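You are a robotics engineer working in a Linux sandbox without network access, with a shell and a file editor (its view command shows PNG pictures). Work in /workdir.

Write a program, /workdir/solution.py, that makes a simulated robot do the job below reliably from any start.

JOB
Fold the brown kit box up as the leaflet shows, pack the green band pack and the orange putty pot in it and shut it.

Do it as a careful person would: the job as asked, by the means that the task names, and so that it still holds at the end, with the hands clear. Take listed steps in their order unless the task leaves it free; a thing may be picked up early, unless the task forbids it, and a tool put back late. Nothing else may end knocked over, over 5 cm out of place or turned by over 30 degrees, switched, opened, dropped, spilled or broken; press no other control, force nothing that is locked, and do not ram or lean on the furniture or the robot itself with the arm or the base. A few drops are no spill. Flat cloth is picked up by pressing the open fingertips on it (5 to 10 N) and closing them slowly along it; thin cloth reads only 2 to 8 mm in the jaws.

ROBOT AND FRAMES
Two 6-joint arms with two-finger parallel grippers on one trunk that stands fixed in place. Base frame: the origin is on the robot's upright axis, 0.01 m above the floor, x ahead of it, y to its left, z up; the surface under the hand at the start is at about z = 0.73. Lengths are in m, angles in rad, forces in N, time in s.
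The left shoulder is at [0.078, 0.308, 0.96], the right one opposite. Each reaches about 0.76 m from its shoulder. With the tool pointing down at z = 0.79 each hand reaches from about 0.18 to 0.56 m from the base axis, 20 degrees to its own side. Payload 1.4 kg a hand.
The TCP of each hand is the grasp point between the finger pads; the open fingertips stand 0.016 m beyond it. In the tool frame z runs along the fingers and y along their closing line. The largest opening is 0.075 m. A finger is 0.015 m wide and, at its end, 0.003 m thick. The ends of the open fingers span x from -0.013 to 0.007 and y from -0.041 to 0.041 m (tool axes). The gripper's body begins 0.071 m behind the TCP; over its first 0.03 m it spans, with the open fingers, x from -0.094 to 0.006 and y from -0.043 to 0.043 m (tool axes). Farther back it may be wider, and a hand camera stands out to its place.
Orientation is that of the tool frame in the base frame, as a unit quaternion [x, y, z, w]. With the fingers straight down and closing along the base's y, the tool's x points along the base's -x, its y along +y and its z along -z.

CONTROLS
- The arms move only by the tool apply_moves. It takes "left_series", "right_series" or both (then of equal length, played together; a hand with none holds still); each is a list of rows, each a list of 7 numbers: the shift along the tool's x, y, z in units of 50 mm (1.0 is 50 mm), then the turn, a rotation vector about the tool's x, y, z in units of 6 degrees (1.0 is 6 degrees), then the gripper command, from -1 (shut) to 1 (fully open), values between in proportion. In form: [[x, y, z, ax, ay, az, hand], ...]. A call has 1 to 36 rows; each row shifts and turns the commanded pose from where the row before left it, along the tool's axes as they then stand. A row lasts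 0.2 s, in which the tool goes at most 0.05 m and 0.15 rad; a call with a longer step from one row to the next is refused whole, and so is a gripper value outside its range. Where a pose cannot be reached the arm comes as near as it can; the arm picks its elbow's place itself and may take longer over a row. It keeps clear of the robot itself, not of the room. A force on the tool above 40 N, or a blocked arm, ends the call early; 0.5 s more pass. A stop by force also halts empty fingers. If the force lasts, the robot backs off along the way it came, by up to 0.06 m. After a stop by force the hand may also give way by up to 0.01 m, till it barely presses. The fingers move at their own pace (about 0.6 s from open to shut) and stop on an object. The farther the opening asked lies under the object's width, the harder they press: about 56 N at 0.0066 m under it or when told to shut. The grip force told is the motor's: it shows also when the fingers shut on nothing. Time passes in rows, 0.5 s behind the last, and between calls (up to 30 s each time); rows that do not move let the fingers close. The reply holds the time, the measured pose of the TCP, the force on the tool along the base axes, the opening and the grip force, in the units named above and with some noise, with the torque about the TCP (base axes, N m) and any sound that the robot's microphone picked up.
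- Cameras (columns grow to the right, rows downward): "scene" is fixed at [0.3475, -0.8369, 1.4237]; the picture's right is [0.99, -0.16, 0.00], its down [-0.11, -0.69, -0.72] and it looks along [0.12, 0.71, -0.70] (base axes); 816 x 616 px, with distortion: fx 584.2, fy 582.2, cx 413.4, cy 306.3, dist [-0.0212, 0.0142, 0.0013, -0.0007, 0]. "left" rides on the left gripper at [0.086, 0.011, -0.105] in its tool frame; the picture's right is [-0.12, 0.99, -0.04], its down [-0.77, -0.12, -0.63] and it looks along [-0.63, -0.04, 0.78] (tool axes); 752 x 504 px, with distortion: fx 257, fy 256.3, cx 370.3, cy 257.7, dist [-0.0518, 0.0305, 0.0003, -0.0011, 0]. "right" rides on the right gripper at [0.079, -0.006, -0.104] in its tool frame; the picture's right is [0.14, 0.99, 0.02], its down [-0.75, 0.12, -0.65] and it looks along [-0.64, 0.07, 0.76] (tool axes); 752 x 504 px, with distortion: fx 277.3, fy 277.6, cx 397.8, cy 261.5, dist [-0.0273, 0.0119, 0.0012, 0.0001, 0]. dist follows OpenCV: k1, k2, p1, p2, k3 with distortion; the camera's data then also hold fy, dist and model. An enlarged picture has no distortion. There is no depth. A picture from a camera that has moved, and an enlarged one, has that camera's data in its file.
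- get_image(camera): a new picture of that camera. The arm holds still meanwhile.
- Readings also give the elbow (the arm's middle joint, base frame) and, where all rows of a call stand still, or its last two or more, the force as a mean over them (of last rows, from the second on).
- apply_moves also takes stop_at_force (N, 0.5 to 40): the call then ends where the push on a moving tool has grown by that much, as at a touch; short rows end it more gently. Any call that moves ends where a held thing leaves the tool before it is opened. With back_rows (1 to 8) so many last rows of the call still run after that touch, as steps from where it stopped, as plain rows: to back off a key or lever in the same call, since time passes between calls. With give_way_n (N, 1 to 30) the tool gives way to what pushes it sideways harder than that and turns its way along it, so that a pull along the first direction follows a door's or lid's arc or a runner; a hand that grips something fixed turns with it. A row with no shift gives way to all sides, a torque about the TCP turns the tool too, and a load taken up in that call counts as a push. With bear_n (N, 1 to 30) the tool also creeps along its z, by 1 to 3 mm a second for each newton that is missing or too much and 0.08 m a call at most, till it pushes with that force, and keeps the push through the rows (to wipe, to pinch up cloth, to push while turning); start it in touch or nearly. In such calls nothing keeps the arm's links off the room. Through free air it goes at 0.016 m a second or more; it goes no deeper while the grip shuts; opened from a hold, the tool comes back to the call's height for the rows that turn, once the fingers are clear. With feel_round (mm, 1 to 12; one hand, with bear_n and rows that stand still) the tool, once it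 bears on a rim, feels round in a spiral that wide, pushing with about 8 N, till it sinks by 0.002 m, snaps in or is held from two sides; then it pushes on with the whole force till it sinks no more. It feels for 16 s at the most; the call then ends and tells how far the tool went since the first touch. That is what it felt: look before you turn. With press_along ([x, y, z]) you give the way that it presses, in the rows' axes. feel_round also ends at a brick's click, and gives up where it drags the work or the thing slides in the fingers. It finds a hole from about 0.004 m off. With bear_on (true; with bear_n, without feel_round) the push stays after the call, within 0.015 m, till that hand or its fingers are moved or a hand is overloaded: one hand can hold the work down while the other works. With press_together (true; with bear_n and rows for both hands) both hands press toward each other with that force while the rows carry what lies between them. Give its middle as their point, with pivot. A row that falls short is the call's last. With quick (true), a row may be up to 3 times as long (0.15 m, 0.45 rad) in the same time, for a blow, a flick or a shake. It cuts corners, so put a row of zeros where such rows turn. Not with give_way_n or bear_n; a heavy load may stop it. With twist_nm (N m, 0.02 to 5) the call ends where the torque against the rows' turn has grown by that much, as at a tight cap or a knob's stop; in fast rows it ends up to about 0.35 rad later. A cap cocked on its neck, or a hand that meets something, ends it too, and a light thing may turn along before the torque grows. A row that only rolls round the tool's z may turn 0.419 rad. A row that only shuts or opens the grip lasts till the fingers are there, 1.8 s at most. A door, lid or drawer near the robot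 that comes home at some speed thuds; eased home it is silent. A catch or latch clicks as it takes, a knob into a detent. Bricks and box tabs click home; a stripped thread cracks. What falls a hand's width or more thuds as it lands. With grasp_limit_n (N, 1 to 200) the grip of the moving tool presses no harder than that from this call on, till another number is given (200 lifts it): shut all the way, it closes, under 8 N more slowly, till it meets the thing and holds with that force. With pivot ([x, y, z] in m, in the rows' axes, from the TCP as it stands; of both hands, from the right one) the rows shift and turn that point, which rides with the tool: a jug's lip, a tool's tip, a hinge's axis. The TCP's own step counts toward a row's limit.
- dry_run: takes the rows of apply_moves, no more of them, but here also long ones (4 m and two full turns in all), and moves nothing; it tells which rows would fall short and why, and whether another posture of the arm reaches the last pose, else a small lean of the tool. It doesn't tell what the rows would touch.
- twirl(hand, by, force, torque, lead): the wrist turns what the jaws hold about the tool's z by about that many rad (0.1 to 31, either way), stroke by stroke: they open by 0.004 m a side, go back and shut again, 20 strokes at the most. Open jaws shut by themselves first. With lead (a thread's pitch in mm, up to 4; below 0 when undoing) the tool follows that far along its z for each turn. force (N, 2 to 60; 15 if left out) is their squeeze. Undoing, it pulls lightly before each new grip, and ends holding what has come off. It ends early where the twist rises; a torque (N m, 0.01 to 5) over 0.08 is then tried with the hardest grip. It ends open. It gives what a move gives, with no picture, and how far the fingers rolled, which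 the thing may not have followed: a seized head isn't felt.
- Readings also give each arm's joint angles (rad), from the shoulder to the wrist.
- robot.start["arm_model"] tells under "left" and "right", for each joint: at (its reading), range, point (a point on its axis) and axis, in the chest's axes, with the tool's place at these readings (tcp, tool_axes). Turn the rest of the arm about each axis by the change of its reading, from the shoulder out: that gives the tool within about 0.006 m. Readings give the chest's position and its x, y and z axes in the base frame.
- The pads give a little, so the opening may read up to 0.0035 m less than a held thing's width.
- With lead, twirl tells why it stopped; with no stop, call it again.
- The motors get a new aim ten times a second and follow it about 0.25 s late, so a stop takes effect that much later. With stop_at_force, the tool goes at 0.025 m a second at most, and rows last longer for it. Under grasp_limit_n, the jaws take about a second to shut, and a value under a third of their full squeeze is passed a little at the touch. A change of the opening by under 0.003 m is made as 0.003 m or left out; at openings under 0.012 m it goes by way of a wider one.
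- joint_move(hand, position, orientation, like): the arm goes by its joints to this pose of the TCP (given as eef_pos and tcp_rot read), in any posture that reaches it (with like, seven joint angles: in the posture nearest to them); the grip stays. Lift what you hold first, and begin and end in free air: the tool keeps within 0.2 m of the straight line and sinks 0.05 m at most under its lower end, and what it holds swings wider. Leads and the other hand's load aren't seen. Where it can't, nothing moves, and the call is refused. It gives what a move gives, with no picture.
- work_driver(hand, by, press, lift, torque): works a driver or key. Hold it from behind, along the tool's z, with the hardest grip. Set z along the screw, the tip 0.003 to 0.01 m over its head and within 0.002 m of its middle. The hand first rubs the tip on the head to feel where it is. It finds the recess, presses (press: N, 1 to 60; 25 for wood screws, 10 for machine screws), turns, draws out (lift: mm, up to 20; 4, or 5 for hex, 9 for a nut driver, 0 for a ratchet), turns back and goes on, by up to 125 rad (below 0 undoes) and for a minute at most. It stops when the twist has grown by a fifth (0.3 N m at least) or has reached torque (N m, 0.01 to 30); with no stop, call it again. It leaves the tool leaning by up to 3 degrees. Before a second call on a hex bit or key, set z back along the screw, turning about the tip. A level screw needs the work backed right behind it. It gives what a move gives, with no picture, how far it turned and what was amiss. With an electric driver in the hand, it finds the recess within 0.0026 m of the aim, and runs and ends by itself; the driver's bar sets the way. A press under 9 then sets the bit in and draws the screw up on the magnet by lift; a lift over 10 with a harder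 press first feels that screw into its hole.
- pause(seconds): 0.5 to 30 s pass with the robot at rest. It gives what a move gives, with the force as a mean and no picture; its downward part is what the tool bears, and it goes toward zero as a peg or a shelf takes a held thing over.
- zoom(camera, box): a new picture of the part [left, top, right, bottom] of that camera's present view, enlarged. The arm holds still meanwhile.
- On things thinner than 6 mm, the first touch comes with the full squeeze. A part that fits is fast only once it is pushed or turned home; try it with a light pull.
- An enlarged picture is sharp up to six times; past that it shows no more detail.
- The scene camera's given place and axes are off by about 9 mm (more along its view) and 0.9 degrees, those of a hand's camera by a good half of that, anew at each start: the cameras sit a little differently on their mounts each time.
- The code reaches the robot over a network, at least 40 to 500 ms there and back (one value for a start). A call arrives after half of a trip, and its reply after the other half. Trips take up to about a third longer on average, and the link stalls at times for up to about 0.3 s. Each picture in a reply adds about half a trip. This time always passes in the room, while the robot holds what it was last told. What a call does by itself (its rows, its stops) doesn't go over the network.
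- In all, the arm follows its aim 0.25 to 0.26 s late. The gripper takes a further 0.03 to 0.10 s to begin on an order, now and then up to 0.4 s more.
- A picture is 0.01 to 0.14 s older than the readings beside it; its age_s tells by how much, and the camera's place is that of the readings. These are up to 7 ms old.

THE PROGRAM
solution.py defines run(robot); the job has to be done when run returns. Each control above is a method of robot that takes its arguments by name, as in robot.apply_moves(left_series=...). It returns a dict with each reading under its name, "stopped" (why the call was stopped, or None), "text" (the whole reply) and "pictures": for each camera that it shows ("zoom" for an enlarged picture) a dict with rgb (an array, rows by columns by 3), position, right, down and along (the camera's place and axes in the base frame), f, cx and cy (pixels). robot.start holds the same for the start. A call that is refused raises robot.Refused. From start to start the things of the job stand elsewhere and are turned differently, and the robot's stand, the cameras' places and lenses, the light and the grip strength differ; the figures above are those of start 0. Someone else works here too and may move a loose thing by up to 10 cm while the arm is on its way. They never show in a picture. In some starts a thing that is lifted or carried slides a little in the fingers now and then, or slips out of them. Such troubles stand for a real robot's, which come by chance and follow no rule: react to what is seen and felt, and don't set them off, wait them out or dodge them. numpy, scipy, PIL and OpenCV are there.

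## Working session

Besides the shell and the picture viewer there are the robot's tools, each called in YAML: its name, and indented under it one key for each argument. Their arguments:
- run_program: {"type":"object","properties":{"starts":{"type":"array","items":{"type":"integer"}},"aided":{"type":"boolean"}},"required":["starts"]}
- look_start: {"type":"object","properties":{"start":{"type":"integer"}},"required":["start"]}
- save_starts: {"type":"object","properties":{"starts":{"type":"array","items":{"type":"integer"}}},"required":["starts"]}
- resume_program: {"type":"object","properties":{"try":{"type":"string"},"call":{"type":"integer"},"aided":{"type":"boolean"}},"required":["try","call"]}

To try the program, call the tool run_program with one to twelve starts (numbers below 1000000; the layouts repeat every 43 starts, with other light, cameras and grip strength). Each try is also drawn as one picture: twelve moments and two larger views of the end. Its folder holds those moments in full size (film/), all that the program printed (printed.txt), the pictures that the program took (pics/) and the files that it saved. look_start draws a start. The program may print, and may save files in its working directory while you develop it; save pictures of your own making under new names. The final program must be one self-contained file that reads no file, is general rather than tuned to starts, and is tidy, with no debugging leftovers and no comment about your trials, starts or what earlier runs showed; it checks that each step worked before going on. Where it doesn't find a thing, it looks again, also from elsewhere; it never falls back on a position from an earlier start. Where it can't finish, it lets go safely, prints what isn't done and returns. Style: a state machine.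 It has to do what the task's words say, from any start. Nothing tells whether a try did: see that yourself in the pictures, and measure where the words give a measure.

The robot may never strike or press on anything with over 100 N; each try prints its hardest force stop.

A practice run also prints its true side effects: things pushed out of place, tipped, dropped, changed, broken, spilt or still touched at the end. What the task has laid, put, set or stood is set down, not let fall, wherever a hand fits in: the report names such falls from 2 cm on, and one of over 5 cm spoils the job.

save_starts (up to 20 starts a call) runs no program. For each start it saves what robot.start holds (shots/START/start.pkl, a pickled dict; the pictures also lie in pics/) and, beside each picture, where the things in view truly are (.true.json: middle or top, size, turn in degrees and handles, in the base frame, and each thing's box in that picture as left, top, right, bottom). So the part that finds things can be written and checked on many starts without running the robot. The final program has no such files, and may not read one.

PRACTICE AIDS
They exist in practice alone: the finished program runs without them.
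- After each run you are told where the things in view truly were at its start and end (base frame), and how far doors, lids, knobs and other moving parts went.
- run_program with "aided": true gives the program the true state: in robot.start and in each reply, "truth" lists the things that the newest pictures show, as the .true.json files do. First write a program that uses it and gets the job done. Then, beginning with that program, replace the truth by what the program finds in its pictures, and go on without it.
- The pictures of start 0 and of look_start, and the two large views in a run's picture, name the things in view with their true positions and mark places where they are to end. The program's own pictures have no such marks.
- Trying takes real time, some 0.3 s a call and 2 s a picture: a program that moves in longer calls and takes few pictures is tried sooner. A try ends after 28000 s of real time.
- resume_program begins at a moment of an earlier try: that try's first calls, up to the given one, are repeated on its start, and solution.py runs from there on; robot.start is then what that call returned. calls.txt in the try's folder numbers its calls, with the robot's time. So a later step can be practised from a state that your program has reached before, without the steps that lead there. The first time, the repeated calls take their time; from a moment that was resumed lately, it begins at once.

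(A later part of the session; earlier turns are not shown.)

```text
truly, at the start (base frame, m): brown kit box middle [0.347, -0.038, 0.738], turned -150.0 degrees; green band pack middle [0.555, 0.166, 0.755], turned 102.0 degrees; brown kit box inside top [0.348, -0.039, 0.739], turned -150.0 degrees; orange putty pot middle [0.521, 0.071, 0.758], turned 143.0 degrees; suction unit middle [0.284, 0.302, 0.795], turned -177.0 degrees; brown kit box right lid wing middle [0.359, -0.278, 0.738], turned to 0.0 degrees (shut 90.0, open 0.0); brown kit box right back ear middle [0.297, -0.19, 0.738], turned to 0.0 degrees (shut 90.0, open 0.0); green lead middle [0.39, 0.403, 0.749]; electrotherapy board middle [0.39, 0.405, 0.741], turned -175.0 degrees; yellow lead middle [0.387, 0.434, 0.749]; black lead middle [0.385, 0.464, 0.749]; blue shorts middle [0.379, -0.494, 0.769], its own corners (two of the hem, then the upper outer ends) [[0.327, -0.49, 0.737], [0.344, -0.608, 0.737], [0.453, -0.612, 0.741], [0.466, -0.461, 0.739]], the middle of its top edge [0.404, -0.571, 0.737], 19% lying open; brown kit box right side middle [0.244, -0.096, 0.738], turned to 0.0 degrees (shut 90.0, open 0.0); brown kit box inner wall middle [0.264, 0.108, 0.738], turned to -0.0 degrees (shut 90.0, open 0.0); brown kit box lid middle [0.451, -0.222, 0.738], turned to 0.0 degrees (shut 90.0, open 0.0); red lead middle [0.382, 0.495, 0.749]
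truly, at the end (base frame, m): brown kit box middle [0.347, -0.038, 0.738], turned -150.0 degrees; green band pack middle [0.555, 0.166, 0.755], turned 102.0 degrees; brown kit box inside top [0.348, -0.039, 0.739], turned -150.0 degrees; orange putty pot middle [0.521, 0.071, 0.758], turned 143.0 degrees; suction unit middle [0.284, 0.302, 0.795], turned -177.0 degrees; brown kit box right lid wing middle [0.359, -0.278, 0.738], turned to 0.0 degrees (shut 90.0, open 0.0); brown kit box right back ear middle [0.297, -0.19, 0.738], turned to 0.0 degrees (shut 90.0, open 0.0); green lead middle [0.39, 0.403, 0.749]; electrotherapy board middle [0.39, 0.405, 0.741], turned -175.0 degrees; yellow lead middle [0.387, 0.434, 0.749]; black lead middle [0.385, 0.464, 0.749]; blue shorts middle [0.379, -0.494, 0.769], its own corners (two of the hem, then the upper outer ends) [[0.327, -0.49, 0.737], [0.344, -0.608, 0.737], [0.453, -0.612, 0.741], [0.466, -0.461, 0.739]], the middle of its top edge [0.404, -0.571, 0.737], 19% lying open; brown kit box right side middle [0.244, -0.096, 0.738], turned to 0.0 degrees (shut 90.0, open 0.0); brown kit box inner wall middle [0.264, 0.108, 0.738], turned to -0.0 degrees (shut 90.0, open 0.0); brown kit box lid middle [0.451, -0.222, 0.738], turned to 0.0 degrees (shut 90.0, open 0.0); red lead middle [0.382, 0.495, 0.749]
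truly, parts that move: brown kit box right lid wing turns from 90 (shut) to 0 (open) degrees: 0 at the start, 0 to 0 on the way, 0 at the end; brown kit box right back ear turns from 90 (shut) to 0 (open) degrees: 0 at the start, 0 to 0 on the way, 0 at the end; brown kit box right side turns from 90 (shut) to 0 (open) degrees: 0 at the start, 0 to 0 on the way, 0 at the end; brown kit box inner wall turns from 90 (shut) to 0 (open) degrees: -0 at the start, -0 to -0 on the way, -0 at the end; brown kit box lid turns from 90 (shut) to 0 (open) degrees: 0 at the start, 0 to 0 on the way, 0 at the end
Not done: finding the box, and all that follows it (a move was cut short).

start 129: the program ran to its end; ended at 1608 s after 726 calls; force stops 0; side effects: none; picture: runs/107_start129/film.png
truly, at the start (base frame, m): brown kit box middle [0.387, -0.178, 0.733], turned -168.0 degrees; green band pack middle [0.556, 0.026, 0.75], turned 94.0 degrees; brown kit box inside top [0.388, -0.18, 0.734], turned -168.0 degrees; orange putty pot middle [0.591, -0.101, 0.753], turned 96.0 degrees; suction unit middle [0.324, 0.179, 0.79], turned -179.0 degrees; brown kit box inner wall middle [0.354, -0.014, 0.733], turned to 0.0 degrees (shut 90.0, open 0.0); brown kit box wall top middle [0.36, -0.043, 0.733], turned to 0.0 degrees (shut 90.0, open 0.0); brown kit box right side middle [0.272, -0.202, 0.733], turned to -0.0 degrees (shut 90.0, open 0.0); brown kit box front wall middle [0.366, -0.072, 0.733], turned to 0.1 degrees (shut 90.0, open 0.0); brown kit box right back ear middle [0.294, -0.307, 0.733], turned to -0.0 degrees (shut 90.0, open 0.0); brown kit box back wall middle [0.409, -0.284, 0.733], turned to 0.0 degrees (shut 90.0, open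 0.0); brown kit box right front ear middle [0.25, -0.097, 0.733], turned to 0.1 degrees (shut 90.0, open 0.0); yellow plug middle [0.224, 0.297, 0.748], turned 90.0 degrees; brown kit box left front ear middle [0.481, -0.049, 0.733], turned to 0.0 degrees (shut 90.0, open 0.0); electrotherapy board middle [0.453, 0.27, 0.736], turned -179.0 degrees; yellow lead middle [0.453, 0.299, 0.744]
truly, at the end (base frame, m): brown kit box middle [0.397, -0.12, 0.733], turned -177.0 degrees; brown kit box inside top [0.397, -0.121, 0.734], turned -177.0 degrees; blue plug middle [0.223, 0.39, 0.748], turned 90.0 degrees; red plug middle [0.224, 0.359, 0.748], turned -88.0 degrees; blue shorts middle [0.382, -0.626, 0.764], its own corners (two of the hem, then the upper outer ends) [[0.331, -0.61, 0.733], [0.332, -0.737, 0.733], [0.439, -0.754, 0.736], [0.473, -0.609, 0.734]], the middle of its top edge [0.395, -0.707, 0.733], 19% lying open; blue lead middle [0.452, 0.393, 0.744]; suction unit middle [0.324, 0.179, 0.79], turned -179.0 degrees; brown kit box right back ear middle [0.339, -0.201, 0.759], turned to 90.6 degrees (shut 90.0, open 0.0); electrotherapy board middle [0.453, 0.27, 0.736], turned -179.0 degrees; brown kit box back wall middle [0.401, -0.201, 0.759], turned to 89.7 degrees (shut 90.0, open 0.0); brown kit box right lid wing middle [0.311, -0.127, 0.762], turned to 93.3 degrees (shut 90.0, open 0.0); brown kit box right side middle [0.305, -0.125, 0.759], turned to 90.1 degrees (shut 90.0, open 0.0); brown kit box lid middle [0.397, -0.125, 0.782], turned to 92.8 degrees (shut 90.0, open 0.0)
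truly, parts that move: brown kit box inner wall turns from 90 (shut) to 0 (open) degrees: 0 at the start, 0 to 122.6 on the way, 98.7 at the end; brown kit box wall top turns from 90 (shut) to 0 (open) degrees: 0 at the start, -0.3 to 82.4 on the way, 80.4 at the end; brown kit box right side turns from 90 (shut) to 0 (open) degrees: -0 at the start, -0 to 145.5 on the way, 90.1 at the end; brown kit box front wall turns from 90 (shut) to 0 (open) degrees: 0.1 at the start, 0 to 92.7 on the way, 89.5 at the end; brown kit box right back ear turns from 90 (shut) to 0 (open) degrees: -0 at the start, -25 to 162.2 on the way, 90.6 at the end; brown kit box back wall turns from 90 (shut) to 0 (open) degrees: 0 at the start, -1.4 to 90.6 on the way, 89.7 at the end; brown kit box right front ear turns from 90 (shut) to 0 (open) degrees: 0.1 at the start, -25.9 to 138.7 on the way, 89.6 at the end; brown kit box left front ear turns from 90 (shut) to 0 (open) degrees: 0 at the start, -19.2 to 133.1 on the way, 89.6 at the end

start 130: the program ran to its end; ended at 1418 s after 730 calls; force stops 0; side effects: none; picture: runs/107_start130/film.png
truly, at the start (base frame, m): brown kit box middle [0.369, -0.184, 0.734], turned 178.0 degrees; green band pack middle [0.562, 0.032, 0.752], turned 136.0 degrees; brown kit box inside top [0.369, -0.186, 0.736], turned 178.0 degrees; orange putty pot middle [0.577, -0.098, 0.755], turned 116.0 degrees; blue lead middle [0.471, 0.402, 0.745]; blue plug middle [0.243, 0.411, 0.75], turned 87.0 degrees; red lead middle [0.47, 0.371, 0.745]; brown kit box right back ear middle [0.247, -0.287, 0.734], turned to 0.0 degrees (shut 90.0, open 0.0); brown kit box back wall middle [0.365, -0.292, 0.734], turned to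 0.1 degrees (shut 90.0, open 0.0); red plug middle [0.241, 0.38, 0.75], turned -91.0 degrees; brown kit box right side middle [0.251, -0.18, 0.734], turned to 0.0 degrees (shut 90.0, open 0.0); black lead middle [0.469, 0.339, 0.745]; black plug middle [0.24, 0.349, 0.75], turned 87.0 degrees; yellow lead middle [0.468, 0.309, 0.745]; yellow plug middle [0.239, 0.318, 0.75], turned 87.0 degrees; brown kit box right lid wing middle [0.253, -0.394, 0.735], turned to -0.0 degrees (shut 90.0, open 0.0)
truly, at the end (base frame, m): brown kit box middle [0.394, -0.088, 0.734], turned -177.0 degrees; brown kit box inside top [0.394, -0.089, 0.736], turned -177.0 degrees; blue plug middle [0.243, 0.411, 0.75], turned 87.0 degrees; red plug middle [0.241, 0.38, 0.75], turned -91.0 degrees; black plug middle [0.24, 0.349, 0.75], turned 87.0 degrees; blue shorts middle [0.348, -0.614, 0.765], its own corners (two of the hem, then the upper outer ends) [[0.299, -0.599, 0.734], [0.295, -0.723, 0.734], [0.402, -0.743, 0.737], [0.443, -0.601, 0.735]], the middle of its top edge [0.359, -0.694, 0.734], 19% lying open; blue lead middle [0.471, 0.402, 0.745]; red lead middle [0.47, 0.371, 0.745]; black lead middle [0.469, 0.339, 0.745]; suction unit middle [0.333, 0.195, 0.791], turned 178.0 degrees; yellow lead middle [0.468, 0.309, 0.745]; green lead middle [0.466, 0.278, 0.745]; electrotherapy board middle [0.466, 0.28, 0.738], turned 178.0 degrees; brown kit box back wall middle [0.398, -0.169, 0.761], turned to 89.4 degrees (shut 90.0, open 0.0)
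truly, parts that move: brown kit box right back ear turns from 90 (shut) to 0 (open) degrees: 0 at the start, -27 to 154.9 on the way, 90 at the end; brown kit box back wall turns from 90 (shut) to 0 (open) degrees: 0.1 at the start, -1.7 to 90.5 on the way, 89.4 at the end; brown kit box right side turns from 90 (shut) to 0 (open) degrees: 0 at the start, 0 to 146 on the way, 90.5 at the end; brown kit box right lid wing turns from 90 (shut) to 0 (open) degrees: -0 at the start, -0 to 158.8 on the way, 92.2 at the end; brown kit box lid turns from 90 (shut) to 0 (open) degrees: 0.5 at the start, -1.1 to 93.1 on the way, 93.1 at the end; brown kit box left back ear turns from 90 (shut) to 0 (open) degrees: 0 at the start, -25.4 to 160.9 on the way, 89.6 at the end; brown kit box right front ear turns from 90 (shut) to 0 (open) degrees: -0 at the start, -27.1 to 136 on the way, 89.6 at the end; brown kit box front wall turns from 90 (shut) to 0 (open) degrees: -0 at the start, -0 to 92.3 on the way, 89.5 at the end

start 158: the program ran to its end; ended at 1475 s after 675 calls; force stops 1, the hardest at 40 N; side effects: none; picture: runs/107_start158/film.png
truly, at the start (base frame, m): brown kit box middle [0.336, -0.217, 0.738], turned 165.0 degrees; green band pack middle [0.573, 0.031, 0.755], turned 79.0 degrees; brown kit box inside top [0.336, -0.219, 0.739], turned 165.0 degrees; orange putty pot middle [0.536, -0.083, 0.758], turned -72.0 degrees; blue lead middle [0.422, 0.387, 0.749]; red lead middle [0.424, 0.356, 0.749]; brown kit box left back ear middle [0.422, -0.352, 0.738], turned to 0.0 degrees (shut 90.0, open 0.0); brown kit box back wall middle [0.308, -0.322, 0.738], turned to -0.0 degrees (shut 90.0, open 0.0); brown kit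 box left lid wing middle [0.384, -0.453, 0.738], turned to 0.0 degrees (shut 90.0, open 0.0); black lead middle [0.425, 0.324, 0.749]; brown kit box lid middle [0.281, -0.421, 0.738], turned to 0.0 degrees (shut 90.0, open 0.0); yellow lead middle [0.426, 0.294, 0.749]; green lead middle [0.426, 0.263, 0.749]; brown kit box left side middle [0.451, -0.248, 0.738], turned to 0.0 degrees (shut 90.0, open 0.0); electrotherapy board middle [0.426, 0.265, 0.741], turned -179.0 degrees; brown kit box lid flap middle [0.256, -0.516, 0.738], turned to 0.0 degrees (shut 90.0, open 0.0)
truly, at the end (base frame, m): brown kit box middle [0.388, -0.1, 0.738], turned -177.0 degrees; blue shorts middle [0.364, -0.632, 0.769], its own corners (two of the hem, then the upper outer ends) [[0.312, -0.625, 0.737], [0.322, -0.744, 0.738], [0.431, -0.754, 0.741], [0.452, -0.604, 0.739]], the middle of its top edge [0.384, -0.71, 0.738], 19% lying open; blue lead middle [0.422, 0.387, 0.749]; red lead middle [0.424, 0.356, 0.749]; black lead middle [0.425, 0.324, 0.749]; yellow lead middle [0.426, 0.294, 0.749]; green lead middle [0.426, 0.263, 0.749]; electrotherapy board middle [0.426, 0.265, 0.741], turned -179.0 degrees; suction unit middle [0.298, 0.171, 0.795], turned -179.0 degrees; brown kit box back wall middle [0.393, -0.182, 0.764], turned to 88.3 degrees (shut 90.0, open 0.0); brown kit box right lid wing middle [0.304, -0.109, 0.767], turned to 96.1 degrees (shut 90.0, open 0.0); brown kit box right side middle [0.297, -0.105, 0.764], turned to 90.6 degrees (shut 90.0, open 0.0); brown kit box lid middle [0.389, -0.106, 0.787], turned to 94.2 degrees (shut 90.0, open 0.0)
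truly, parts that move: brown kit box left back ear turns from 90 (shut) to 0 (open) degrees: 0 at the start, -20.9 to 165.3 on the way, 94.2 at the end; brown kit box back wall turns from 90 (shut) to 0 (open) degrees: -0 at the start, -1.6 to 90.6 on the way, 88.3 at the end; brown kit box left lid wing turns from 90 (shut) to 0 (open) degrees: 0 at the start, 0 to 155 on the way, 91.1 at the end; brown kit box lid turns from 90 (shut) to 0 (open) degrees: 0 at the start, -0.2 to 94.3 on the way, 94.2 at the end; brown kit box left side turns from 90 (shut) to 0 (open) degrees: 0 at the start, 0 to 143.7 on the way, 89.9 at the end; brown kit box lid flap turns from 90 (shut) to 0 (open) degrees: 0 at the start, 0 to 121.5 on the way, 85.7 at the end; brown kit box right side turns from 90 (shut) to 0 (open) degrees: 0 at the start, 0 to 147.9 on the way, 90.6 at the end; brown kit box left front ear turns from 90 (shut) to 0 (open) degrees: -0 at the start, -20.9 to 133.8 on the way, 89.6 at the end

start 174: the program ran to its end; ended at 1563 s after 795 calls; force stops 0; side effects: none; picture: runs/107_start174/film.png
truly, at the start (base frame, m): brown kit box middle [0.436, -0.22, 0.737], turned -158.0 degrees; green band pack middle [0.61, 0.029, 0.754], turned -65.0 degrees; brown kit box inside top [0.436, -0.222, 0.738], turned -158.0 degrees; orange putty pot middle [0.621, -0.087, 0.757], turned -177.0 degrees; blue lead middle [0.455, 0.391, 0.748]; red lead middle [0.457, 0.36, 0.748]; black lead middle [0.459, 0.328, 0.748]; brown kit box right side middle [0.326, -0.264, 0.737], turned to 0.0 degrees (shut 90.0, open 0.0); blue plug middle [0.227, 0.376, 0.752], turned 93.0 degrees; yellow lead middle [0.461, 0.298, 0.748]; red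 plug middle [0.229, 0.345, 0.752], turned -85.0 degrees; brown kit box right front ear middle [0.286, -0.164, 0.737], turned to 0.3 degrees (shut 90.0, open 0.0); black plug middle [0.231, 0.314, 0.752], turned 93.0 degrees; green lead middle [0.463, 0.267, 0.748]; electrotherapy board middle [0.463, 0.269, 0.74], turned -176.0 degrees; brown kit box right back ear middle [0.366, -0.364, 0.737], turned to 0.3 degrees (shut 90.0, open 0.0)
truly, at the end (base frame, m): brown kit box middle [0.387, -0.114, 0.737], turned -177.0 degrees; blue plug middle [0.227, 0.376, 0.752], turned 93.0 degrees; blue shorts middle [0.432, -0.612, 0.766], its own corners (two of the hem, then the upper outer ends) [[0.381, -0.598, 0.736], [0.4, -0.743, 0.737], [0.503, -0.74, 0.74], [0.518, -0.585, 0.738]], the middle of its top edge [0.452, -0.696, 0.737], 19% lying open; red lead middle [0.457, 0.36, 0.748]; brown kit box right back ear middle [0.329, -0.195, 0.763], turned to 89.5 degrees (shut 90.0, open 0.0); suction unit middle [0.339, 0.171, 0.794], turned -176.0 degrees; electrotherapy board middle [0.463, 0.269, 0.74], turned -176.0 degrees; brown kit box back wall middle [0.391, -0.196, 0.763], turned to 87.8 degrees (shut 90.0, open 0.0); brown kit box right lid wing middle [0.301, -0.123, 0.766], turned to 92.7 degrees (shut 90.0, open 0.0); brown kit box right side middle [0.295, -0.118, 0.763], turned to 89.9 degrees (shut 90.0, open 0.0); brown kit box lid middle [0.387, -0.121, 0.786], turned to 94.7 degrees (shut 90.0, open 0.0)
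truly, parts that move: brown kit box right side turns from 90 (shut) to 0 (open) degrees: 0 at the start, 0 to 146.8 on the way, 89.9 at the end; brown kit box right front ear turns from 90 (shut) to 0 (open) degrees: 0.3 at the start, -27.9 to 130.5 on the way, 89.6 at the end; brown kit box right back ear turns from 90 (shut) to 0 (open) degrees: 0.3 at the start, -27.9 to 163.8 on the way, 89.5 at the end; brown kit box front wall turns from 90 (shut) to 0 (open) degrees: 0.1 at the start, -0.1 to 92.5 on the way, 89.5 at the end; brown kit box wall top turns from 90 (shut) to 0 (open) degrees: 0 at the start, 0 to 90.6 on the way, 89.9 at the end; brown kit box back wall turns from 90 (shut) to 0 (open) degrees: 0.3 at the start, -7 to 90.6 on the way, 87.8 at the end; brown kit box inner wall turns from 90 (shut) to 0 (open) degrees: 0 at the start, 0 to 109.7 on the way, 89.3 at the end; brown kit box left side turns from 90 (shut) to 0 (open) degrees: -0 at the start, -0 to 142.5 on the way, 89.7 at the end

start 177: the program ran to its end; ended at 1603 s after 765 calls; force stops 0; side effects: none; picture: runs/107_start177/film.png
truly, at the start (base frame, m): brown kit box middle [0.433, -0.054, 0.732], turned -155.0 degrees; green band pack middle [0.614, 0.173, 0.75], turned 96.0 degrees; brown kit box inside top [0.434, -0.055, 0.734], turned -155.0 degrees; orange putty pot middle [0.596, 0.072, 0.753], turned -12.0 degrees; suction unit middle [0.344, 0.324, 0.789], turned -175.0 degrees; brown kit box right back ear middle [0.371, -0.201, 0.732], turned to 0.0 degrees (shut 90.0, open 0.0); brown kit box right side middle [0.326, -0.103, 0.732], turned to -0.0 degrees (shut 90.0, open 0.0); brown kit box inner wall middle [0.363, 0.098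, 0.732], turned to 0.0 degrees (shut 90.0, open 0.0); brown kit box wall top middle [0.375, 0.072, 0.732], turned to 0.0 degrees (shut 90.0, open 0.0); brown kit box back wall middle [0.479, -0.152, 0.732], turned to -0.0 degrees (shut 90.0, open 0.0); brown kit box right lid wing middle [0.426, -0.294, 0.732], turned to 0.0 degrees (shut 90.0, open 0.0); brown kit box front wall middle [0.388, 0.045, 0.732], turned to -0.0 degrees (shut 90.0, open 0.0); brown kit box left front ear middle [0.495, 0.093, 0.732], turned to -0.0 degrees (shut 90.0, open 0.0); brown kit box lid middle [0.522, -0.245, 0.732], turned to 0.0 degrees (shut 90.0, open 0.0); brown kit box right front ear middle [0.281, -0.006, 0.732], turned to -0.0 degrees (shut 90.0, open 0.0); brown kit box left back ear middle [0.586, -0.102, 0.732], turned to 0.0 degrees (shut 90.0, open 0.0)
truly, at the end (base frame, m): brown kit box middle [0.396, 0.037, 0.732], turned -179.0 degrees; brown kit box inside top [0.396, 0.035, 0.734], turned -179.0 degrees; black plug middle [0.234, 0.466, 0.748], turned 94.0 degrees; yellow plug middle [0.236, 0.435, 0.748], turned 94.0 degrees; red plug middle [0.231, 0.496, 0.748], turned -84.0 degrees; suction unit middle [0.344, 0.324, 0.789], turned -175.0 degrees; green plug middle [0.239, 0.404, 0.748], turned 94.0 degrees; blue plug middle [0.229, 0.527, 0.748], turned 94.0 degrees; blue shorts middle [0.452, -0.474, 0.763], its own corners (two of the hem, then the upper outer ends) [[0.401, -0.47, 0.732], [0.417, -0.589, 0.732], [0.526, -0.593, 0.736], [0.54, -0.442, 0.734]], the middle of its top edge [0.477, -0.552, 0.732], 18% lying open; blue lead middle [0.457, 0.546, 0.743]; electrotherapy board middle [0.467, 0.424, 0.736], turned -175.0 degrees; muscle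 stimulator middle [0.603, 0.345, 0.789], turned -175.0 degrees; brown kit box wall top middle [0.394, 0.115, 0.785], turned to 93.5 degrees (shut 90.0, open 0.0); brown kit box front wall middle [0.394, 0.118, 0.759], turned to 89.5 degrees (shut 90.0, open 0.0); brown kit box inner wall middle [0.394, 0.111, 0.759], turned to 85.7 degrees (shut 90.0, open 0.0); brown kit box lid flap middle [0.394, 0.107, 0.756], turned to 85.1 degrees (shut 90.0, open 0.0)
truly, parts that move: brown kit box right back ear turns from 90 (shut) to 0 (open) degrees: 0 at the start, -22.6 to 160.7 on the way, 89.7 at the end; brown kit box right side turns from 90 (shut) to 0 (open) degrees: -0 at the start, -0 to 145.7 on the way, 90.3 at the end; brown kit box inner wall turns from 90 (shut) to 0 (open) degrees: 0 at the start, 0 to 109.4 on the way, 85.7 at the end; brown kit box wall top turns from 90 (shut) to 0 (open) degrees: 0 at the start, 0 to 97.3 on the way, 93.5 at the end; brown kit box back wall turns from 90 (shut) to 0 (open) degrees: -0 at the start, -12.5 to 90.7 on the way, 87.8 at the end; brown kit box right lid wing turns from 90 (shut) to 0 (open) degrees: 0 at the start, 0 to 158.6 on the way, 92.8 at the end; brown kit box front wall turns from 90 (shut) to 0 (open) degrees: -0 at the start, -0.1 to 93.6 on the way, 89.5 at the end; brown kit box left front ear turns from 90 (shut) to 0 (open) degrees: -0 at the start, -16.9 to 147.5 on the way, 89.6 at the end
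```

```bash
cd /workdir && cat runs/107_start112/calls.txt | cut -c1-260 | head -60 && cat runs/107_start112/printed.txt && grep -n "def fetch" -A45 src/j_pack.py && grep -n "del self.obstacles" src/*.py
```

```text
1 0.1 s get_image
2 0.2 s get_image
3 0.3 s get_image
4 2.0 s apply_moves
5 2.1 s get_image
6 2.2 s get_image
7 2.3 s get_image
8 3.9 s apply_moves
9 4.0 s get_image
10 4.1 s get_image
11 4.2 s get_image
12 5.9 s apply_moves
13 5.9 s get_image
14 6.0 s get_image
15 6.2 s get_image
16 7.8 s apply_moves
17 7.8 s get_image
18 8.0 s get_image
19 8.1 s get_image
20 9.7 s apply_moves
21 9.7 s get_image
22 9.9 s get_image
23 10.0 s get_image
24 11.6 s apply_moves
25 11.6 s get_image
26 11.8 s get_image
27 11.9 s get_image
28 13.5 s apply_moves
29 13.6 s get_image
30 13.7 s get_image
31 13.8 s get_image
32 15.4 s apply_moves
33 15.5 s get_image
34 15.7 s get_image
35 15.8 s get_image
36 17.4 s apply_moves
37 17.5 s get_image
38 17.6 s get_image
39 17.8 s get_image
40 19.6 s apply_moves
41 19.6 s get_image
42 19.8 s get_image
43 19.9 s get_image
44 21.7 s apply_moves
45 22.5 s apply_moves
46 23.3 s apply_moves
Not done: finding the box, and all that follows it (a move was cut short).
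224:    def fetch(self, item):
225-        """Takes or nudges an item; plans anew where the hand, once over it, sees it lie elsewhere."""
226-        if item.inside is not None:
227-            item.pose = self.belief.box @ item.inside
228-        for _ in range(3):
229-            plan = self.way_to_fetch(item)
230-            hand, expected = plan.hand, plan.pose(0.05)
231-            self.park(OTHER[hand])
232-            self.travel(hand, expected, plan.gap)
233-            if not self.sight(item, [self.picture(hand)]):
234-                break
235-            if np.linalg.norm(apply(plan.pose(0.05), WRIST) - apply(expected, WRIST)) < 0.02:
236-                trim = (self.land(hand, plan.pose(0)) - plan.pose(0))[:3, 3]
237-                return self.nudge(plan, trim) if plan.aside.any() else self.take(plan, trim)
238-        raise Trouble("the %s is no longer where it was" % item.name)
239-
240-    def nudge(self, nudge, trim):
241-        nudge.item.leaning = False
242-        *path, away = (shifted(pose, trim) for pose in nudge.path())
243-        self.move(nudge.hand, [*(pressing(nudge.hand, pose, -nudge.force * Z) for pose in path), away], 0.006)
244-
245-    def take(self, take, trim):
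246-        hand, item = take.hand, take.item
247-        pose, squaring = (shifted(take.pose(2.5 * MM, turn), trim) for turn in (0, take.askew))
248-        self.move(hand, [pose, SHUT, SHUT], 0.01, grasp_limit_n=14)
249-        if abs(take.askew) > 4:
250-            log('askew', self.gap(hand))
251-            self.move(hand, [squaring], 0.005)
252-            self.move(hand, [take.gap, take.gap, pose, pose, SHUT, SHUT], 0.005)
253-        self.where(hand)
254-        if not -6 * MM < self.gap(hand) - item.size[1] < 9 * MM:
255-            raise Trouble("the jaws have missed the %s" % item.name)
256-        self.taken = take
257-        del self.obstacles[item.name]
258-        self.move(hand, [take.pose(0.05)], 0.02)
259-
260-    def carrying(self, hand):
261-        return bool(self.taken) and self.taken.hand == hand and self.gap(hand) > self.taken.item.size[1] / 2
262-
263-    def carry(self, goal):
264-        hand, item = self.taken.hand, self.taken.item
265-        space = self.space(hand)
266-        space.load = apply(inverse(item.grip), block(*zip(item.body.min(0) - 8 * MM, item.body.max(0) + 8 * MM)))[None]
267-        self.move(hand, space.route(self.aim(hand), goal, self.gap(hand)), 0.03)
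268-        self.anchor(hand)
269-
src/j_pack.py:156:                del self.obstacles[item.name]
src/j_pack.py:257:        del self.obstacles[item.name]
src/k_job.py:164:            del self.obstacles["lid"]
```

```bash
cd /workdir && grep -n "def move_together" -A60 src/f_rig.py && grep -n "def survey" -A50 src/k_job.py && grep -n "def calibrate" -A50 src/h_skills.py && grep -n "def park" -A25 src/*.py
```

```text
91:    def move_together(self, goals, step=0.045, **options):
92-        """Takes the hands through goals; each gives a hand a pose, an opening, or both."""
93-        rows = self.rows(goals, step)
94-        for first in range(0, len(rows), 36):
95-            reply = self.call("apply_moves", **self.series(rows[first:first + 36]), **options)
96-            for hand, end in rows[:first + 36][-1][1].items():
97-                self.command[hand], self.opening[hand] = end
98-            if reply["stopped"] or "out of reach" in reply["text"]:
99-                for hand in HANDS if reply["stopped"] else goals[0]:
100-                    self.command[hand] = self.read(hand)
101-                    self.adrift.add(hand)
102-                released = re.search(r"row (\d+).*left the tool", reply["text"])
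103-                if not released:
104-                    raise Trouble("a move was cut short")
105-                number, row = rows[:first + int(released[1])][-1]
106-                self.opening.update({hand: opening for hand, (_, opening) in row.items()})
107-                self.move_together(goals[number:], step, **options)
108-                return
109-
110-    def move(self, hand, path, step=0.045, **options):
111-        self.move_together([{hand: goal} for goal in path], step, **options)
112-
113-    @property
114-    def table(self):
115-        return self.belief.box[2, 3] - HALF_CARD
116-
117-    def space(self, hand, touching=(), alone=False, box=None):
118-        """The space for an arm: beside the other one as it stands, or alone."""
119-        other = OTHER[hand]
120-        pieces = [(block(*PLATFORM), 10 * MM),
121-                  *((piece, (-1, -0.025) if name[0] in touching else 0) for name, piece in self.obstacles.items())]
122-        if not alone:
123-            pieces += zip(arm_parts(other, self.pose(other), self.gap(other)), 2 * PADDING)
124-        offsets = solve_joints(hand, self.read(hand))[0] - solve_joints(hand, self.pose(hand))[0]
125-        return Space(hand, offsets, self.belief.box if box is None else box, self.belief.angles, pieces, touching)
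126-
127-    def travel(self, hand, goal, gap):
128-        if np.linalg.norm((self.aim(hand) - goal) * (0.1, 0.1, 0.1, 1)) > 0.08:
129-            self.belief.loosen_arm(hand)
130-        route = self.space(hand).route(self.aim(hand), goal, gap)
131-        self.opening[hand] = gap
132-        self.move(hand, route, grasp_limit_n=200)
133-        self.anchor(hand)
134-
135-    def anchor(self, hand):
136-        """A stop leaves the commanded pose only roughly known; a move by the joints, in free air, sets it anew."""
137-        if hand in self.adrift:
138-            pose = self.command[hand]
139-            with contextlib.suppress(self.robot.Refused):
140-                if not self.call("joint_move", hand=hand, position=pose[:3, 3].tolist(),
141-                                 orientation=Rotation.from_matrix(pose[:3, :3]).as_quat().tolist(),
142-                                 like=list(self.reply[hand + "_joint angles"]))["stopped"]:
143-                    self.adrift.remove(hand)
144-
145-    def park(self, hand):
146-        goal = forward(hand, PARKED[hand])
147-        if np.abs(self.aim(hand) - goal).max() > 0.02:
148-            self.travel(hand, goal, self.opening[hand])
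149-
150-    def settle(self, hand, pose, step=0.015):
151-        """Goes to a pose in free air and makes up for the arm's lag; gives the amount made up."""
257:    def survey(self):
258-        """Finding the box."""
259-        belief = self.belief
260-        if locate_box(belief, [self.overview(), *map(self.picture, HANDS)], np.arange(0, 360, 4), {}) < 0.6:
261-            for hand in HANDS:
262-                self.travel(hand, forward(hand, PARKED[hand] * CHANCE.uniform(0.3, 1, 6)), OPEN)
263-            raise Trouble("no flat box is to be seen")
264-        sides = apply(belief.box, np.vstack(outlines({})))[:, 1]
265-        self.obstacles = {"left": block((0, 1), (sides.max(), 1), (0, self.table + 0.125)),
266-                          "right": block((0.2, 1), (-1, sides.min()), (0, self.table + 0.07))}
267-        views = self.calibrate("right") + self.calibrate("left")
268-        self.park("left")
269-        views.append(self.overview())
270-        fit_box(belief, views[-1:])
271-        self.map = TableMap(belief, views)
272-        self.obstacles = dict(self.map.pieces)
273-        for item in self.items:
274-            self.sight(item, views)
275-        self.covered = cloth_on_flap(belief, views)
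276-        log('covered', len(self.covered))
277-        return self.sides
278-
279-    def bring_out(self):
280-        """Sliding the blank out to where both hands have room."""
281-        def unease(stand):
282-            return self.crowding(stand, CREASES["far"].place.spot).sum() - stand[0] / 5
283-
284-        stands = [self.belief.stand + distance * heading(bearing)
285-                  for distance in np.arange(30, 91, 10) * MM for bearing in range(-45, 46, 15)]
286-        self.tries["drag"] += 1
287-        with contextlib.suppress(NoRoom):
288-            self.drag(min(stands, key=unease))
289-        return self.look_at_flap if len(self.covered) else self.sides
290-
291-    def uncover(self):
292-        """Drawing the blank from under a cloth."""
293-        belief = self.belief
294-        covered, self.covered = self.covered, []
295-        distance = min(0.06, self.map.before_fence(belief.box[:3, 3]) - 0.205)
296-
297-        def ease(stand):
298-            room = Rehearsal(self, belief.stand, lambda hands: hands.draw_out(self.walls, covered, stand)).room
299-            log('draw', stand * 1000, room * 1000, self.crowding(stand, (0, 0)) * 1000)
300-            return min(room, ENOUGH) - self.crowding(stand, (0, 0)).sum() / 2
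301-
302-        if len(covered):
303-            self.tries["draw"] += 1
304-            stands = [belief.stand + distance * heading(belief.yaw + bearing) for bearing in (90, 75, 105, 120)]
305-            with contextlib.suppress(NoRoom):
306-                self.draw_out(self.walls, covered, max(stands, key=ease))
307-        return self.look_at_flap
636:    def calibrate(self, hand):
637-        self.park(OTHER[hand])
638-        views = []
639-        for spot, turn, sway, height in (((0, 0, 0), 70, 15, 0.16), ((0.04, 0, 0), 0, 0, 0.19),
640-                                         ((0.06, 0.04, 0), -70, -15, 0.1)):
641-            self.travel(hand, self.viewpoint(hand, apply(self.belief.box, spot), turn, sway, height), OPEN)
642-            views.append(self.picture(hand))
643-        find_fingertips(self.belief, hand, views)
644-        for view in views:
645-            self.take_in([view], {})
646-        return views
src/f_rig.py:145:    def park(self, hand):
src/f_rig.py-146-        goal = forward(hand, PARKED[hand])
src/f_rig.py-147-        if np.abs(self.aim(hand) - goal).max() > 0.02:
src/f_rig.py-148-            self.travel(hand, goal, self.opening[hand])
src/f_rig.py-149-
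src/f_rig.py-150-    def settle(self, hand, pose, step=0.015):
src/f_rig.py-151-        """Goes to a pose in free air and makes up for the arm's lag; gives the amount made up."""
src/f_rig.py-152-        self.move(hand, [pose], step, stop_at_force=GUARD)
src/f_rig.py-153-        trim = -0.7 * np.clip(self.lag(hand), -4 * MM, 4 * MM)
src/f_rig.py-154-        self.move(hand, [shifted(pose, trim)], step)
src/f_rig.py-155-        return trim
src/f_rig.py-156-
src/f_rig.py-157-    def bearing(self, hand):
src/f_rig.py-158-        return self.reply[hand + "_ft_force"][2]
src/f_rig.py-159-
src/f_rig.py-160-    def land(self, hand, pose):
src/f_rig.py-161-        """Lowers the fingertips at this pose till they touch; gives the command that just takes them there."""
src/f_rig.py-162-        trim = self.settle(hand, shifted(pose, 6 * MM * Z)) * [1, 1, 0]
src/f_rig.py-163-        free = np.clip(self.lag(hand)[2], 2 * MM, 5 * MM)
src/f_rig.py-164-        for depth in np.arange(1, 19, 1.7) * MM:
src/f_rig.py-165-            self.move(hand, [shifted(pose, trim - depth * Z)], 0.004)
src/f_rig.py-166-            lag = self.lag(hand)[2]
src/f_rig.py-167-            if self.bearing(hand) > (6 if lag > 3 * MM else 8) or lag > free + 6 * MM:
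src/f_rig.py-168-                self.where(hand)
src/f_rig.py-169-                return shifted(pose, trim + (apply(self.pose(hand), TIP) - apply(pose, TIP)) * Z)
src/f_rig.py-170-        raise Trouble("the fingertips met nothing")
```

```bash
cd /workdir && cat > solution.py <<'EOF'
def run(robot):
    print(robot.start["stopped"])
    print(robot.start["text"])
EOF
grep -n "PARKED" src/*.py | head; sed -n 135,162p src/j_pack.py; grep -n "def recover" -B2 -A40 src/k_job.py; grep -n "def let_go" -A28 src/k_job.py; sed -n 20,90p src/f_rig.py
```

```text
src/e_room.py:111:                yield [end + (PARKED[self.hand] - end) * share * CHANCE.random(6) + CHANCE.normal(0, spread / 2, 6)
src/e_room.py:121:PARKED = {"left": np.array([0.7, -0.05, 0.2, 1.2, 0.0, 0.0]),
src/f_rig.py:146:        goal = forward(hand, PARKED[hand])
src/k_job.py:262:                self.travel(hand, forward(hand, PARKED[hand] * CHANCE.uniform(0.3, 1, 6)), OPEN)
        self.items, self.map, self.taken = make_items(), None, None

    @property
    def loose(self):
        return [item for item in self.items if item.packed is None]

    def sight(self, item, views):
        """Takes in where these views show an item lying; tells whether they do."""
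        pose, share, view = max(((*item.find(self.belief, self.map, view), view) for view in views),
                                key=lambda found: found[1])
        report_item(item, pose, share)
        if share > 0.6:
            if item.pose is not None and pose[:3, 0] @ item.pose[:3, 0] < 0:
                pose = pose @ frame(spin(Z, 180))
            item.pose, self.obstacles[item.name] = pose, apply(pose, item.bulk)
            nearer = unit((self.belief.camera(view)[0] - pose)[:3, 3] * [1, 1, 0])
            item.leaning, place = item.propped, inverse(self.belief.box) @ shifted(pose, SHADED * nearer)
            spare = stowed_by(item, place).min() if self.locked else -np.inf
            item.inside = place if spare > -0.02 else None
            if spare > -item.leeway and not item.fallen:
                item.packed = place
                del self.obstacles[item.name]
        return share > 0.6

    def seek(self, item):
        """Looks for an item where it was last seen, and then all over the table."""
        centre = self.belief.box[:3, 3]
        targets = [] if item.pose is None else [item.pose[:3, 3]]
121-            self.obstacles["border", FENCE_HEIGHT] = piece - 0.01 * self.map.fence[0]
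122-
123:    def recover(self):
124-        """After a step has gone wrong: gets clear and sees anew where the box is and how it is folded."""
125-        if self.map and self.reply["stopped"]:
126-            self.keep_off()
127-        self.let_go()
128-        self.rehearsed = []
129-        if self.map and not self.taken:
130-            for hand in HANDS:
131-                with contextlib.suppress(Trouble):
132-                    self.park(hand)
133-            self.belief.loosen_box(8 * MM, 3)
134-            if self.tries["fold", COVER]:
135-                self.inspect_lid()
136-            else:
137-                self.inspect(self.expected)
138-
139-    def inspect(self, folds):
140-        """Looks at the box with each hand's camera in turn."""
141-        frames = panel_frames(self.belief.angles)
142-        target = np.mean([0 * Z] + [apply(frames[name], PANELS[name].hinge) for name in folds], 0) * [1, 1, 0]
143-        self.lift_off()
144-        turn = CHANCE.uniform(-25, 25)
145-        views = [self.peer(hand, apply(self.belief.box, target), turn) for hand in HANDS]
146-        self.take_in(views, folds, True)
147-        for item in self.loose:
148-            self.sight(item, views)
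149-
150-    def inspect_lid(self):
151-        """Sees how far the lid is shut, with the hands clear of wherever it may stand."""
152-        swing = [apply(self.belief.box @ panel_frame(name, {**self.belief.angles, "back": back, "lid": lid}),
153-                       PANELS[name].outline)
154-                 for name in COVER for back, lid in ((40, 20), (50, 40), (65, 55), (88, 65), (90, 90))]
155-        for hand in HANDS:
156-            self.park(hand)
157-        views, turn = [self.picture("scene")], CHANCE.uniform(-25, 25)
158-        self.obstacles["lid"] = np.vstack(swing)
159-        try:
160-            for hand in HANDS:
161-                with contextlib.suppress(NoRoom):
162-                    views.append(self.peer(hand, self.belief.box[:3, 3], turn))
163-        finally:
87:    def let_go(self):
88-        """Frees and lifts the working hand and then the holding one; a carried item is kept."""
89-        holding, self.hold = self.hold and self.hold.hand, None
90-        for hand in sorted(HANDS, key=lambda name: name == holding):
91-            gap = SHUT if self.carrying(hand) else min(self.gap(hand) + 0.015, OPEN)
92-            rise = self.table + 0.11 - apply(self.pose(hand), TIP)[2]
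93-            if rise > 0:
94-                with contextlib.suppress(Trouble):
95-                    self.move(hand, [self.pose(hand), gap, gap, shifted(self.pose(hand), rise * Z)], 0.015)
96-        if self.taken and not self.carrying(self.taken.hand):
97-            self.taken.item.fallen, self.taken = True, None
98-
99-    def withdraw(self):
100-        """Gets the hands clear; a carried item is set down first, if it can be where it was taken."""
101-        quietly = contextlib.suppress(Trouble, self.robot.Refused)
102-        self.let_go()
103-        take = self.taken
104-        if take:
105-            with quietly:
106-                self.carry(take.pose(0.05))
107-            with quietly:
108-                pose = self.aim(take.hand)
109-                self.set_down(shifted(pose, apply(take.pose(0) - pose, TIP) * Z), take.gap, 0.05)
110-        for hand in HANDS:
111-            with quietly:
112-                self.park(hand)
113-
114-    def keep_off(self):
115-        """Where a hand was stopped beside the instruments, takes them to stand nearer than they looked."""
        self.command = {hand: self.read(hand) for hand in HANDS}
        self.opening = {hand: self.gap(hand) for hand in HANDS}
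        self.adrift = set()
        self.clicked = False
        self.locked = ()
        self.obstacles = {}
        self.hold = None
        self.expected = {}

    def call(self, control, **arguments):
        reply = getattr(self.robot, control)(**arguments)
        if "left_eef_pos" in reply:
            self.reply = reply
            self.clicked |= bool(re.search("heard:.*click", reply["text"]))
        return reply

    def read(self, hand):
        return frame(Rotation.from_quat(self.reply[hand + "_tcp_rot"]).as_matrix(),
                     self.reply[hand + "_eef_pos"])

    def gap(self, hand):
        return self.reply[hand + "_finger_gap"]

    def pose(self, hand):
        return self.belief.true_pose(hand, self.read(hand))

    def aim(self, hand):
        return self.belief.true_pose(hand, self.command[hand])

    def lag(self, hand):
        """How far the fingertips are from where they are told to be."""
        return apply(self.read(hand), TIP) - apply(self.command[hand], TIP)

    def rows(self, goals, step):
        """Cuts goals into rows: the goal's number, and for each hand its read pose and opening."""
        now, rows = {hand: (self.command[hand], self.opening[hand]) for hand in goals[0]}, []
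        for number, goal in enumerate(goals):
            ends, count = dict(now), 1
            for hand, end in goal.items():
                pose, opening = now[hand]
                if np.isscalar(end):
                    now[hand] = ends[hand] = pose, end
                    continue
                end, wanted = end if isinstance(end, tuple) else (end, opening)
                ends[hand] = within_reach(hand, self.belief.read_pose(hand, end)), wanted
                way = inverse(pose) @ ends[hand][0]
                turn = np.linalg.norm(rotvec(way[:3, :3])) / min(0.145, 12 * step)
                count = max(count, int(max(np.linalg.norm(way[:3, 3]) / step, turn,
                                           abs(wanted - opening) / step)) + 1)
            for share in np.arange(1, count + 1) / count:
                rows.append((number,
                             {hand: (blend(pose, ends[hand][0], share), opening + (ends[hand][1] - opening) * share)
                                      for hand, (pose, opening) in now.items()}))
            now = ends
        return rows

    def series(self, rows):
        """Rows as the robot takes them: for each hand, the steps from its present command on."""
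        series, now = collections.defaultdict(list), dict(self.command)
        for _, row in rows:
            for hand, (pose, opening) in row.items():
                way, now[hand] = inverse(now[hand]) @ pose, pose
                grip = np.clip(2 * opening / OPEN - 1, -1, 1)
                turn = np.degrees(rotvec(way[:3, :3]))
                series[hand + "_series"].append(np.r_[way[:3, 3] / 0.05, turn / 6, grip].tolist())
        return series

    def would_meet(self, goals, step):
        """Whether the robot would cut this move short to keep clear of itself."""
        return "would meet" in self.robot.dry_run(**self.series(self.rows(goals, step)[:36]))["text"]
```

resume_program:
  try: "107_start112"
  call: 4

```text
start 112: the program ran to its end; ended at 2 s after 0 calls; force stops 0; side effects: none; picture: runs/108_start112/film.png
truly, at the start (base frame, m): brown kit box middle [0.347, -0.038, 0.738], turned -150.0 degrees; green band pack middle [0.555, 0.166, 0.755], turned 102.0 degrees; brown kit box inside top [0.348, -0.039, 0.739], turned -150.0 degrees; orange putty pot middle [0.521, 0.071, 0.758], turned 143.0 degrees; suction unit middle [0.284, 0.302, 0.795], turned -177.0 degrees; brown kit box right lid wing middle [0.359, -0.278, 0.738], turned to 0.0 degrees (shut 90.0, open 0.0); brown kit box right back ear middle [0.297, -0.19, 0.738], turned to 0.0 degrees (shut 90.0, open 0.0); green lead middle [0.39, 0.403, 0.749]; electrotherapy board middle [0.39, 0.405, 0.741], turned -175.0 degrees; yellow lead middle [0.387, 0.434, 0.749]; black lead middle [0.385, 0.464, 0.749]; blue shorts middle [0.379, -0.494, 0.769], its own corners (two of the hem, then the upper outer ends) [[0.327, -0.49, 0.737], [0.344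, -0.608, 0.737], [0.453, -0.612, 0.741], [0.466, -0.461, 0.739]], the middle of its top edge [0.404, -0.571, 0.737], 19% lying open; brown kit box right side middle [0.244, -0.096, 0.738], turned to 0.0 degrees (shut 90.0, open 0.0); brown kit box inner wall middle [0.264, 0.108, 0.738], turned to -0.0 degrees (shut 90.0, open 0.0); brown kit box lid middle [0.451, -0.222, 0.738], turned to 0.0 degrees (shut 90.0, open 0.0); red lead middle [0.382, 0.495, 0.749]
truly, at the end (base frame, m): brown kit box middle [0.347, -0.038, 0.738], turned -150.0 degrees; green band pack middle [0.555, 0.166, 0.755], turned 102.0 degrees; brown kit box inside top [0.348, -0.039, 0.739], turned -150.0 degrees; orange putty pot middle [0.521, 0.071, 0.758], turned 143.0 degrees; suction unit middle [0.284, 0.302, 0.795], turned -177.0 degrees; brown kit box right lid wing middle [0.359, -0.278, 0.738], turned to 0.0 degrees (shut 90.0, open 0.0); brown kit box right back ear middle [0.297, -0.19, 0.738], turned to 0.0 degrees (shut 90.0, open 0.0); green lead middle [0.39, 0.403, 0.749]; electrotherapy board middle [0.39, 0.405, 0.741], turned -175.0 degrees; yellow lead middle [0.387, 0.434, 0.749]; black lead middle [0.385, 0.464, 0.749]; blue shorts middle [0.379, -0.494, 0.769], its own corners (two of the hem, then the upper outer ends) [[0.327, -0.49, 0.737], [0.344, -0.608, 0.737], [0.453, -0.612, 0.741], [0.466, -0.461, 0.739]], the middle of its top edge [0.404, -0.571, 0.737], 19% lying open; brown kit box right side middle [0.244, -0.096, 0.738], turned to 0.0 degrees (shut 90.0, open 0.0); brown kit box inner wall middle [0.264, 0.108, 0.738], turned to -0.0 degrees (shut 90.0, open 0.0); brown kit box lid middle [0.451, -0.222, 0.738], turned to 0.0 degrees (shut 90.0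, open 0.0); red lead middle [0.382, 0.495, 0.749]
truly, parts that move: brown kit box right lid wing turns from 90 (shut) to 0 (open) degrees: 0 at the start, 0 to 0 on the way, 0 at the end; brown kit box right back ear turns from 90 (shut) to 0 (open) degrees: 0 at the start, 0 to 0 on the way, 0 at the end; brown kit box right side turns from 90 (shut) to 0 (open) degrees: 0 at the start, 0 to 0 on the way, 0 at the end; brown kit box inner wall turns from 90 (shut) to 0 (open) degrees: -0 at the start, -0 to -0 on the way, -0 at the end; brown kit box lid turns from 90 (shut) to 0 (open) degrees: 0 at the start, 0 to 0 on the way, 0 at the end
None
time_s: 2.0
left_eef_pos: [0.2447, 0.312, 0.8755]
left_tcp_rot: [0.124, 0.932, 0.046, 0.339]
left_ft_force: [-0.4, 0.4, -3.0]
left_torque: [0.0, -0.03, 0.03]
left_finger_gap: 0.0749
left_gripper_force: 0.1
left_joint angles: [-0.003, -0.897, 0.0, 2.859, 0.483, 1.571, -0.267]
left_elbow: [-0.126, 0.299, 1.1251]
left hand out of reach, approached as far as the arm can: row 1 (row 1: the arm would meet the robot's body; short by 0.009 m and 0.052 rad)
right_eef_pos: [0.2401, -0.3136, 0.8722]
right_tcp_rot: [-0.125, 0.934, -0.05, 0.33]
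right_ft_force: [0.1, -0.9, 0.0]
right_torque: [0.02, -0.01, -0.03]
right_finger_gap: 0.0749
right_gripper_force: 0.1
right_joint angles: [0.0, -0.901, 0.0, 2.864, 0.499, 1.581, -0.271]
right_elbow: [-0.127, -0.3, 1.124]
left joints allow a turn about the tool's z of: [1.222, 0.0]
chest position: [-0.0002, -0.0002, 0.9601]
chest axes: [[1.0, 0.0, 0.0], [0.0, 1.0, 0.0], [0.0, 0.0, 1.0]]
```

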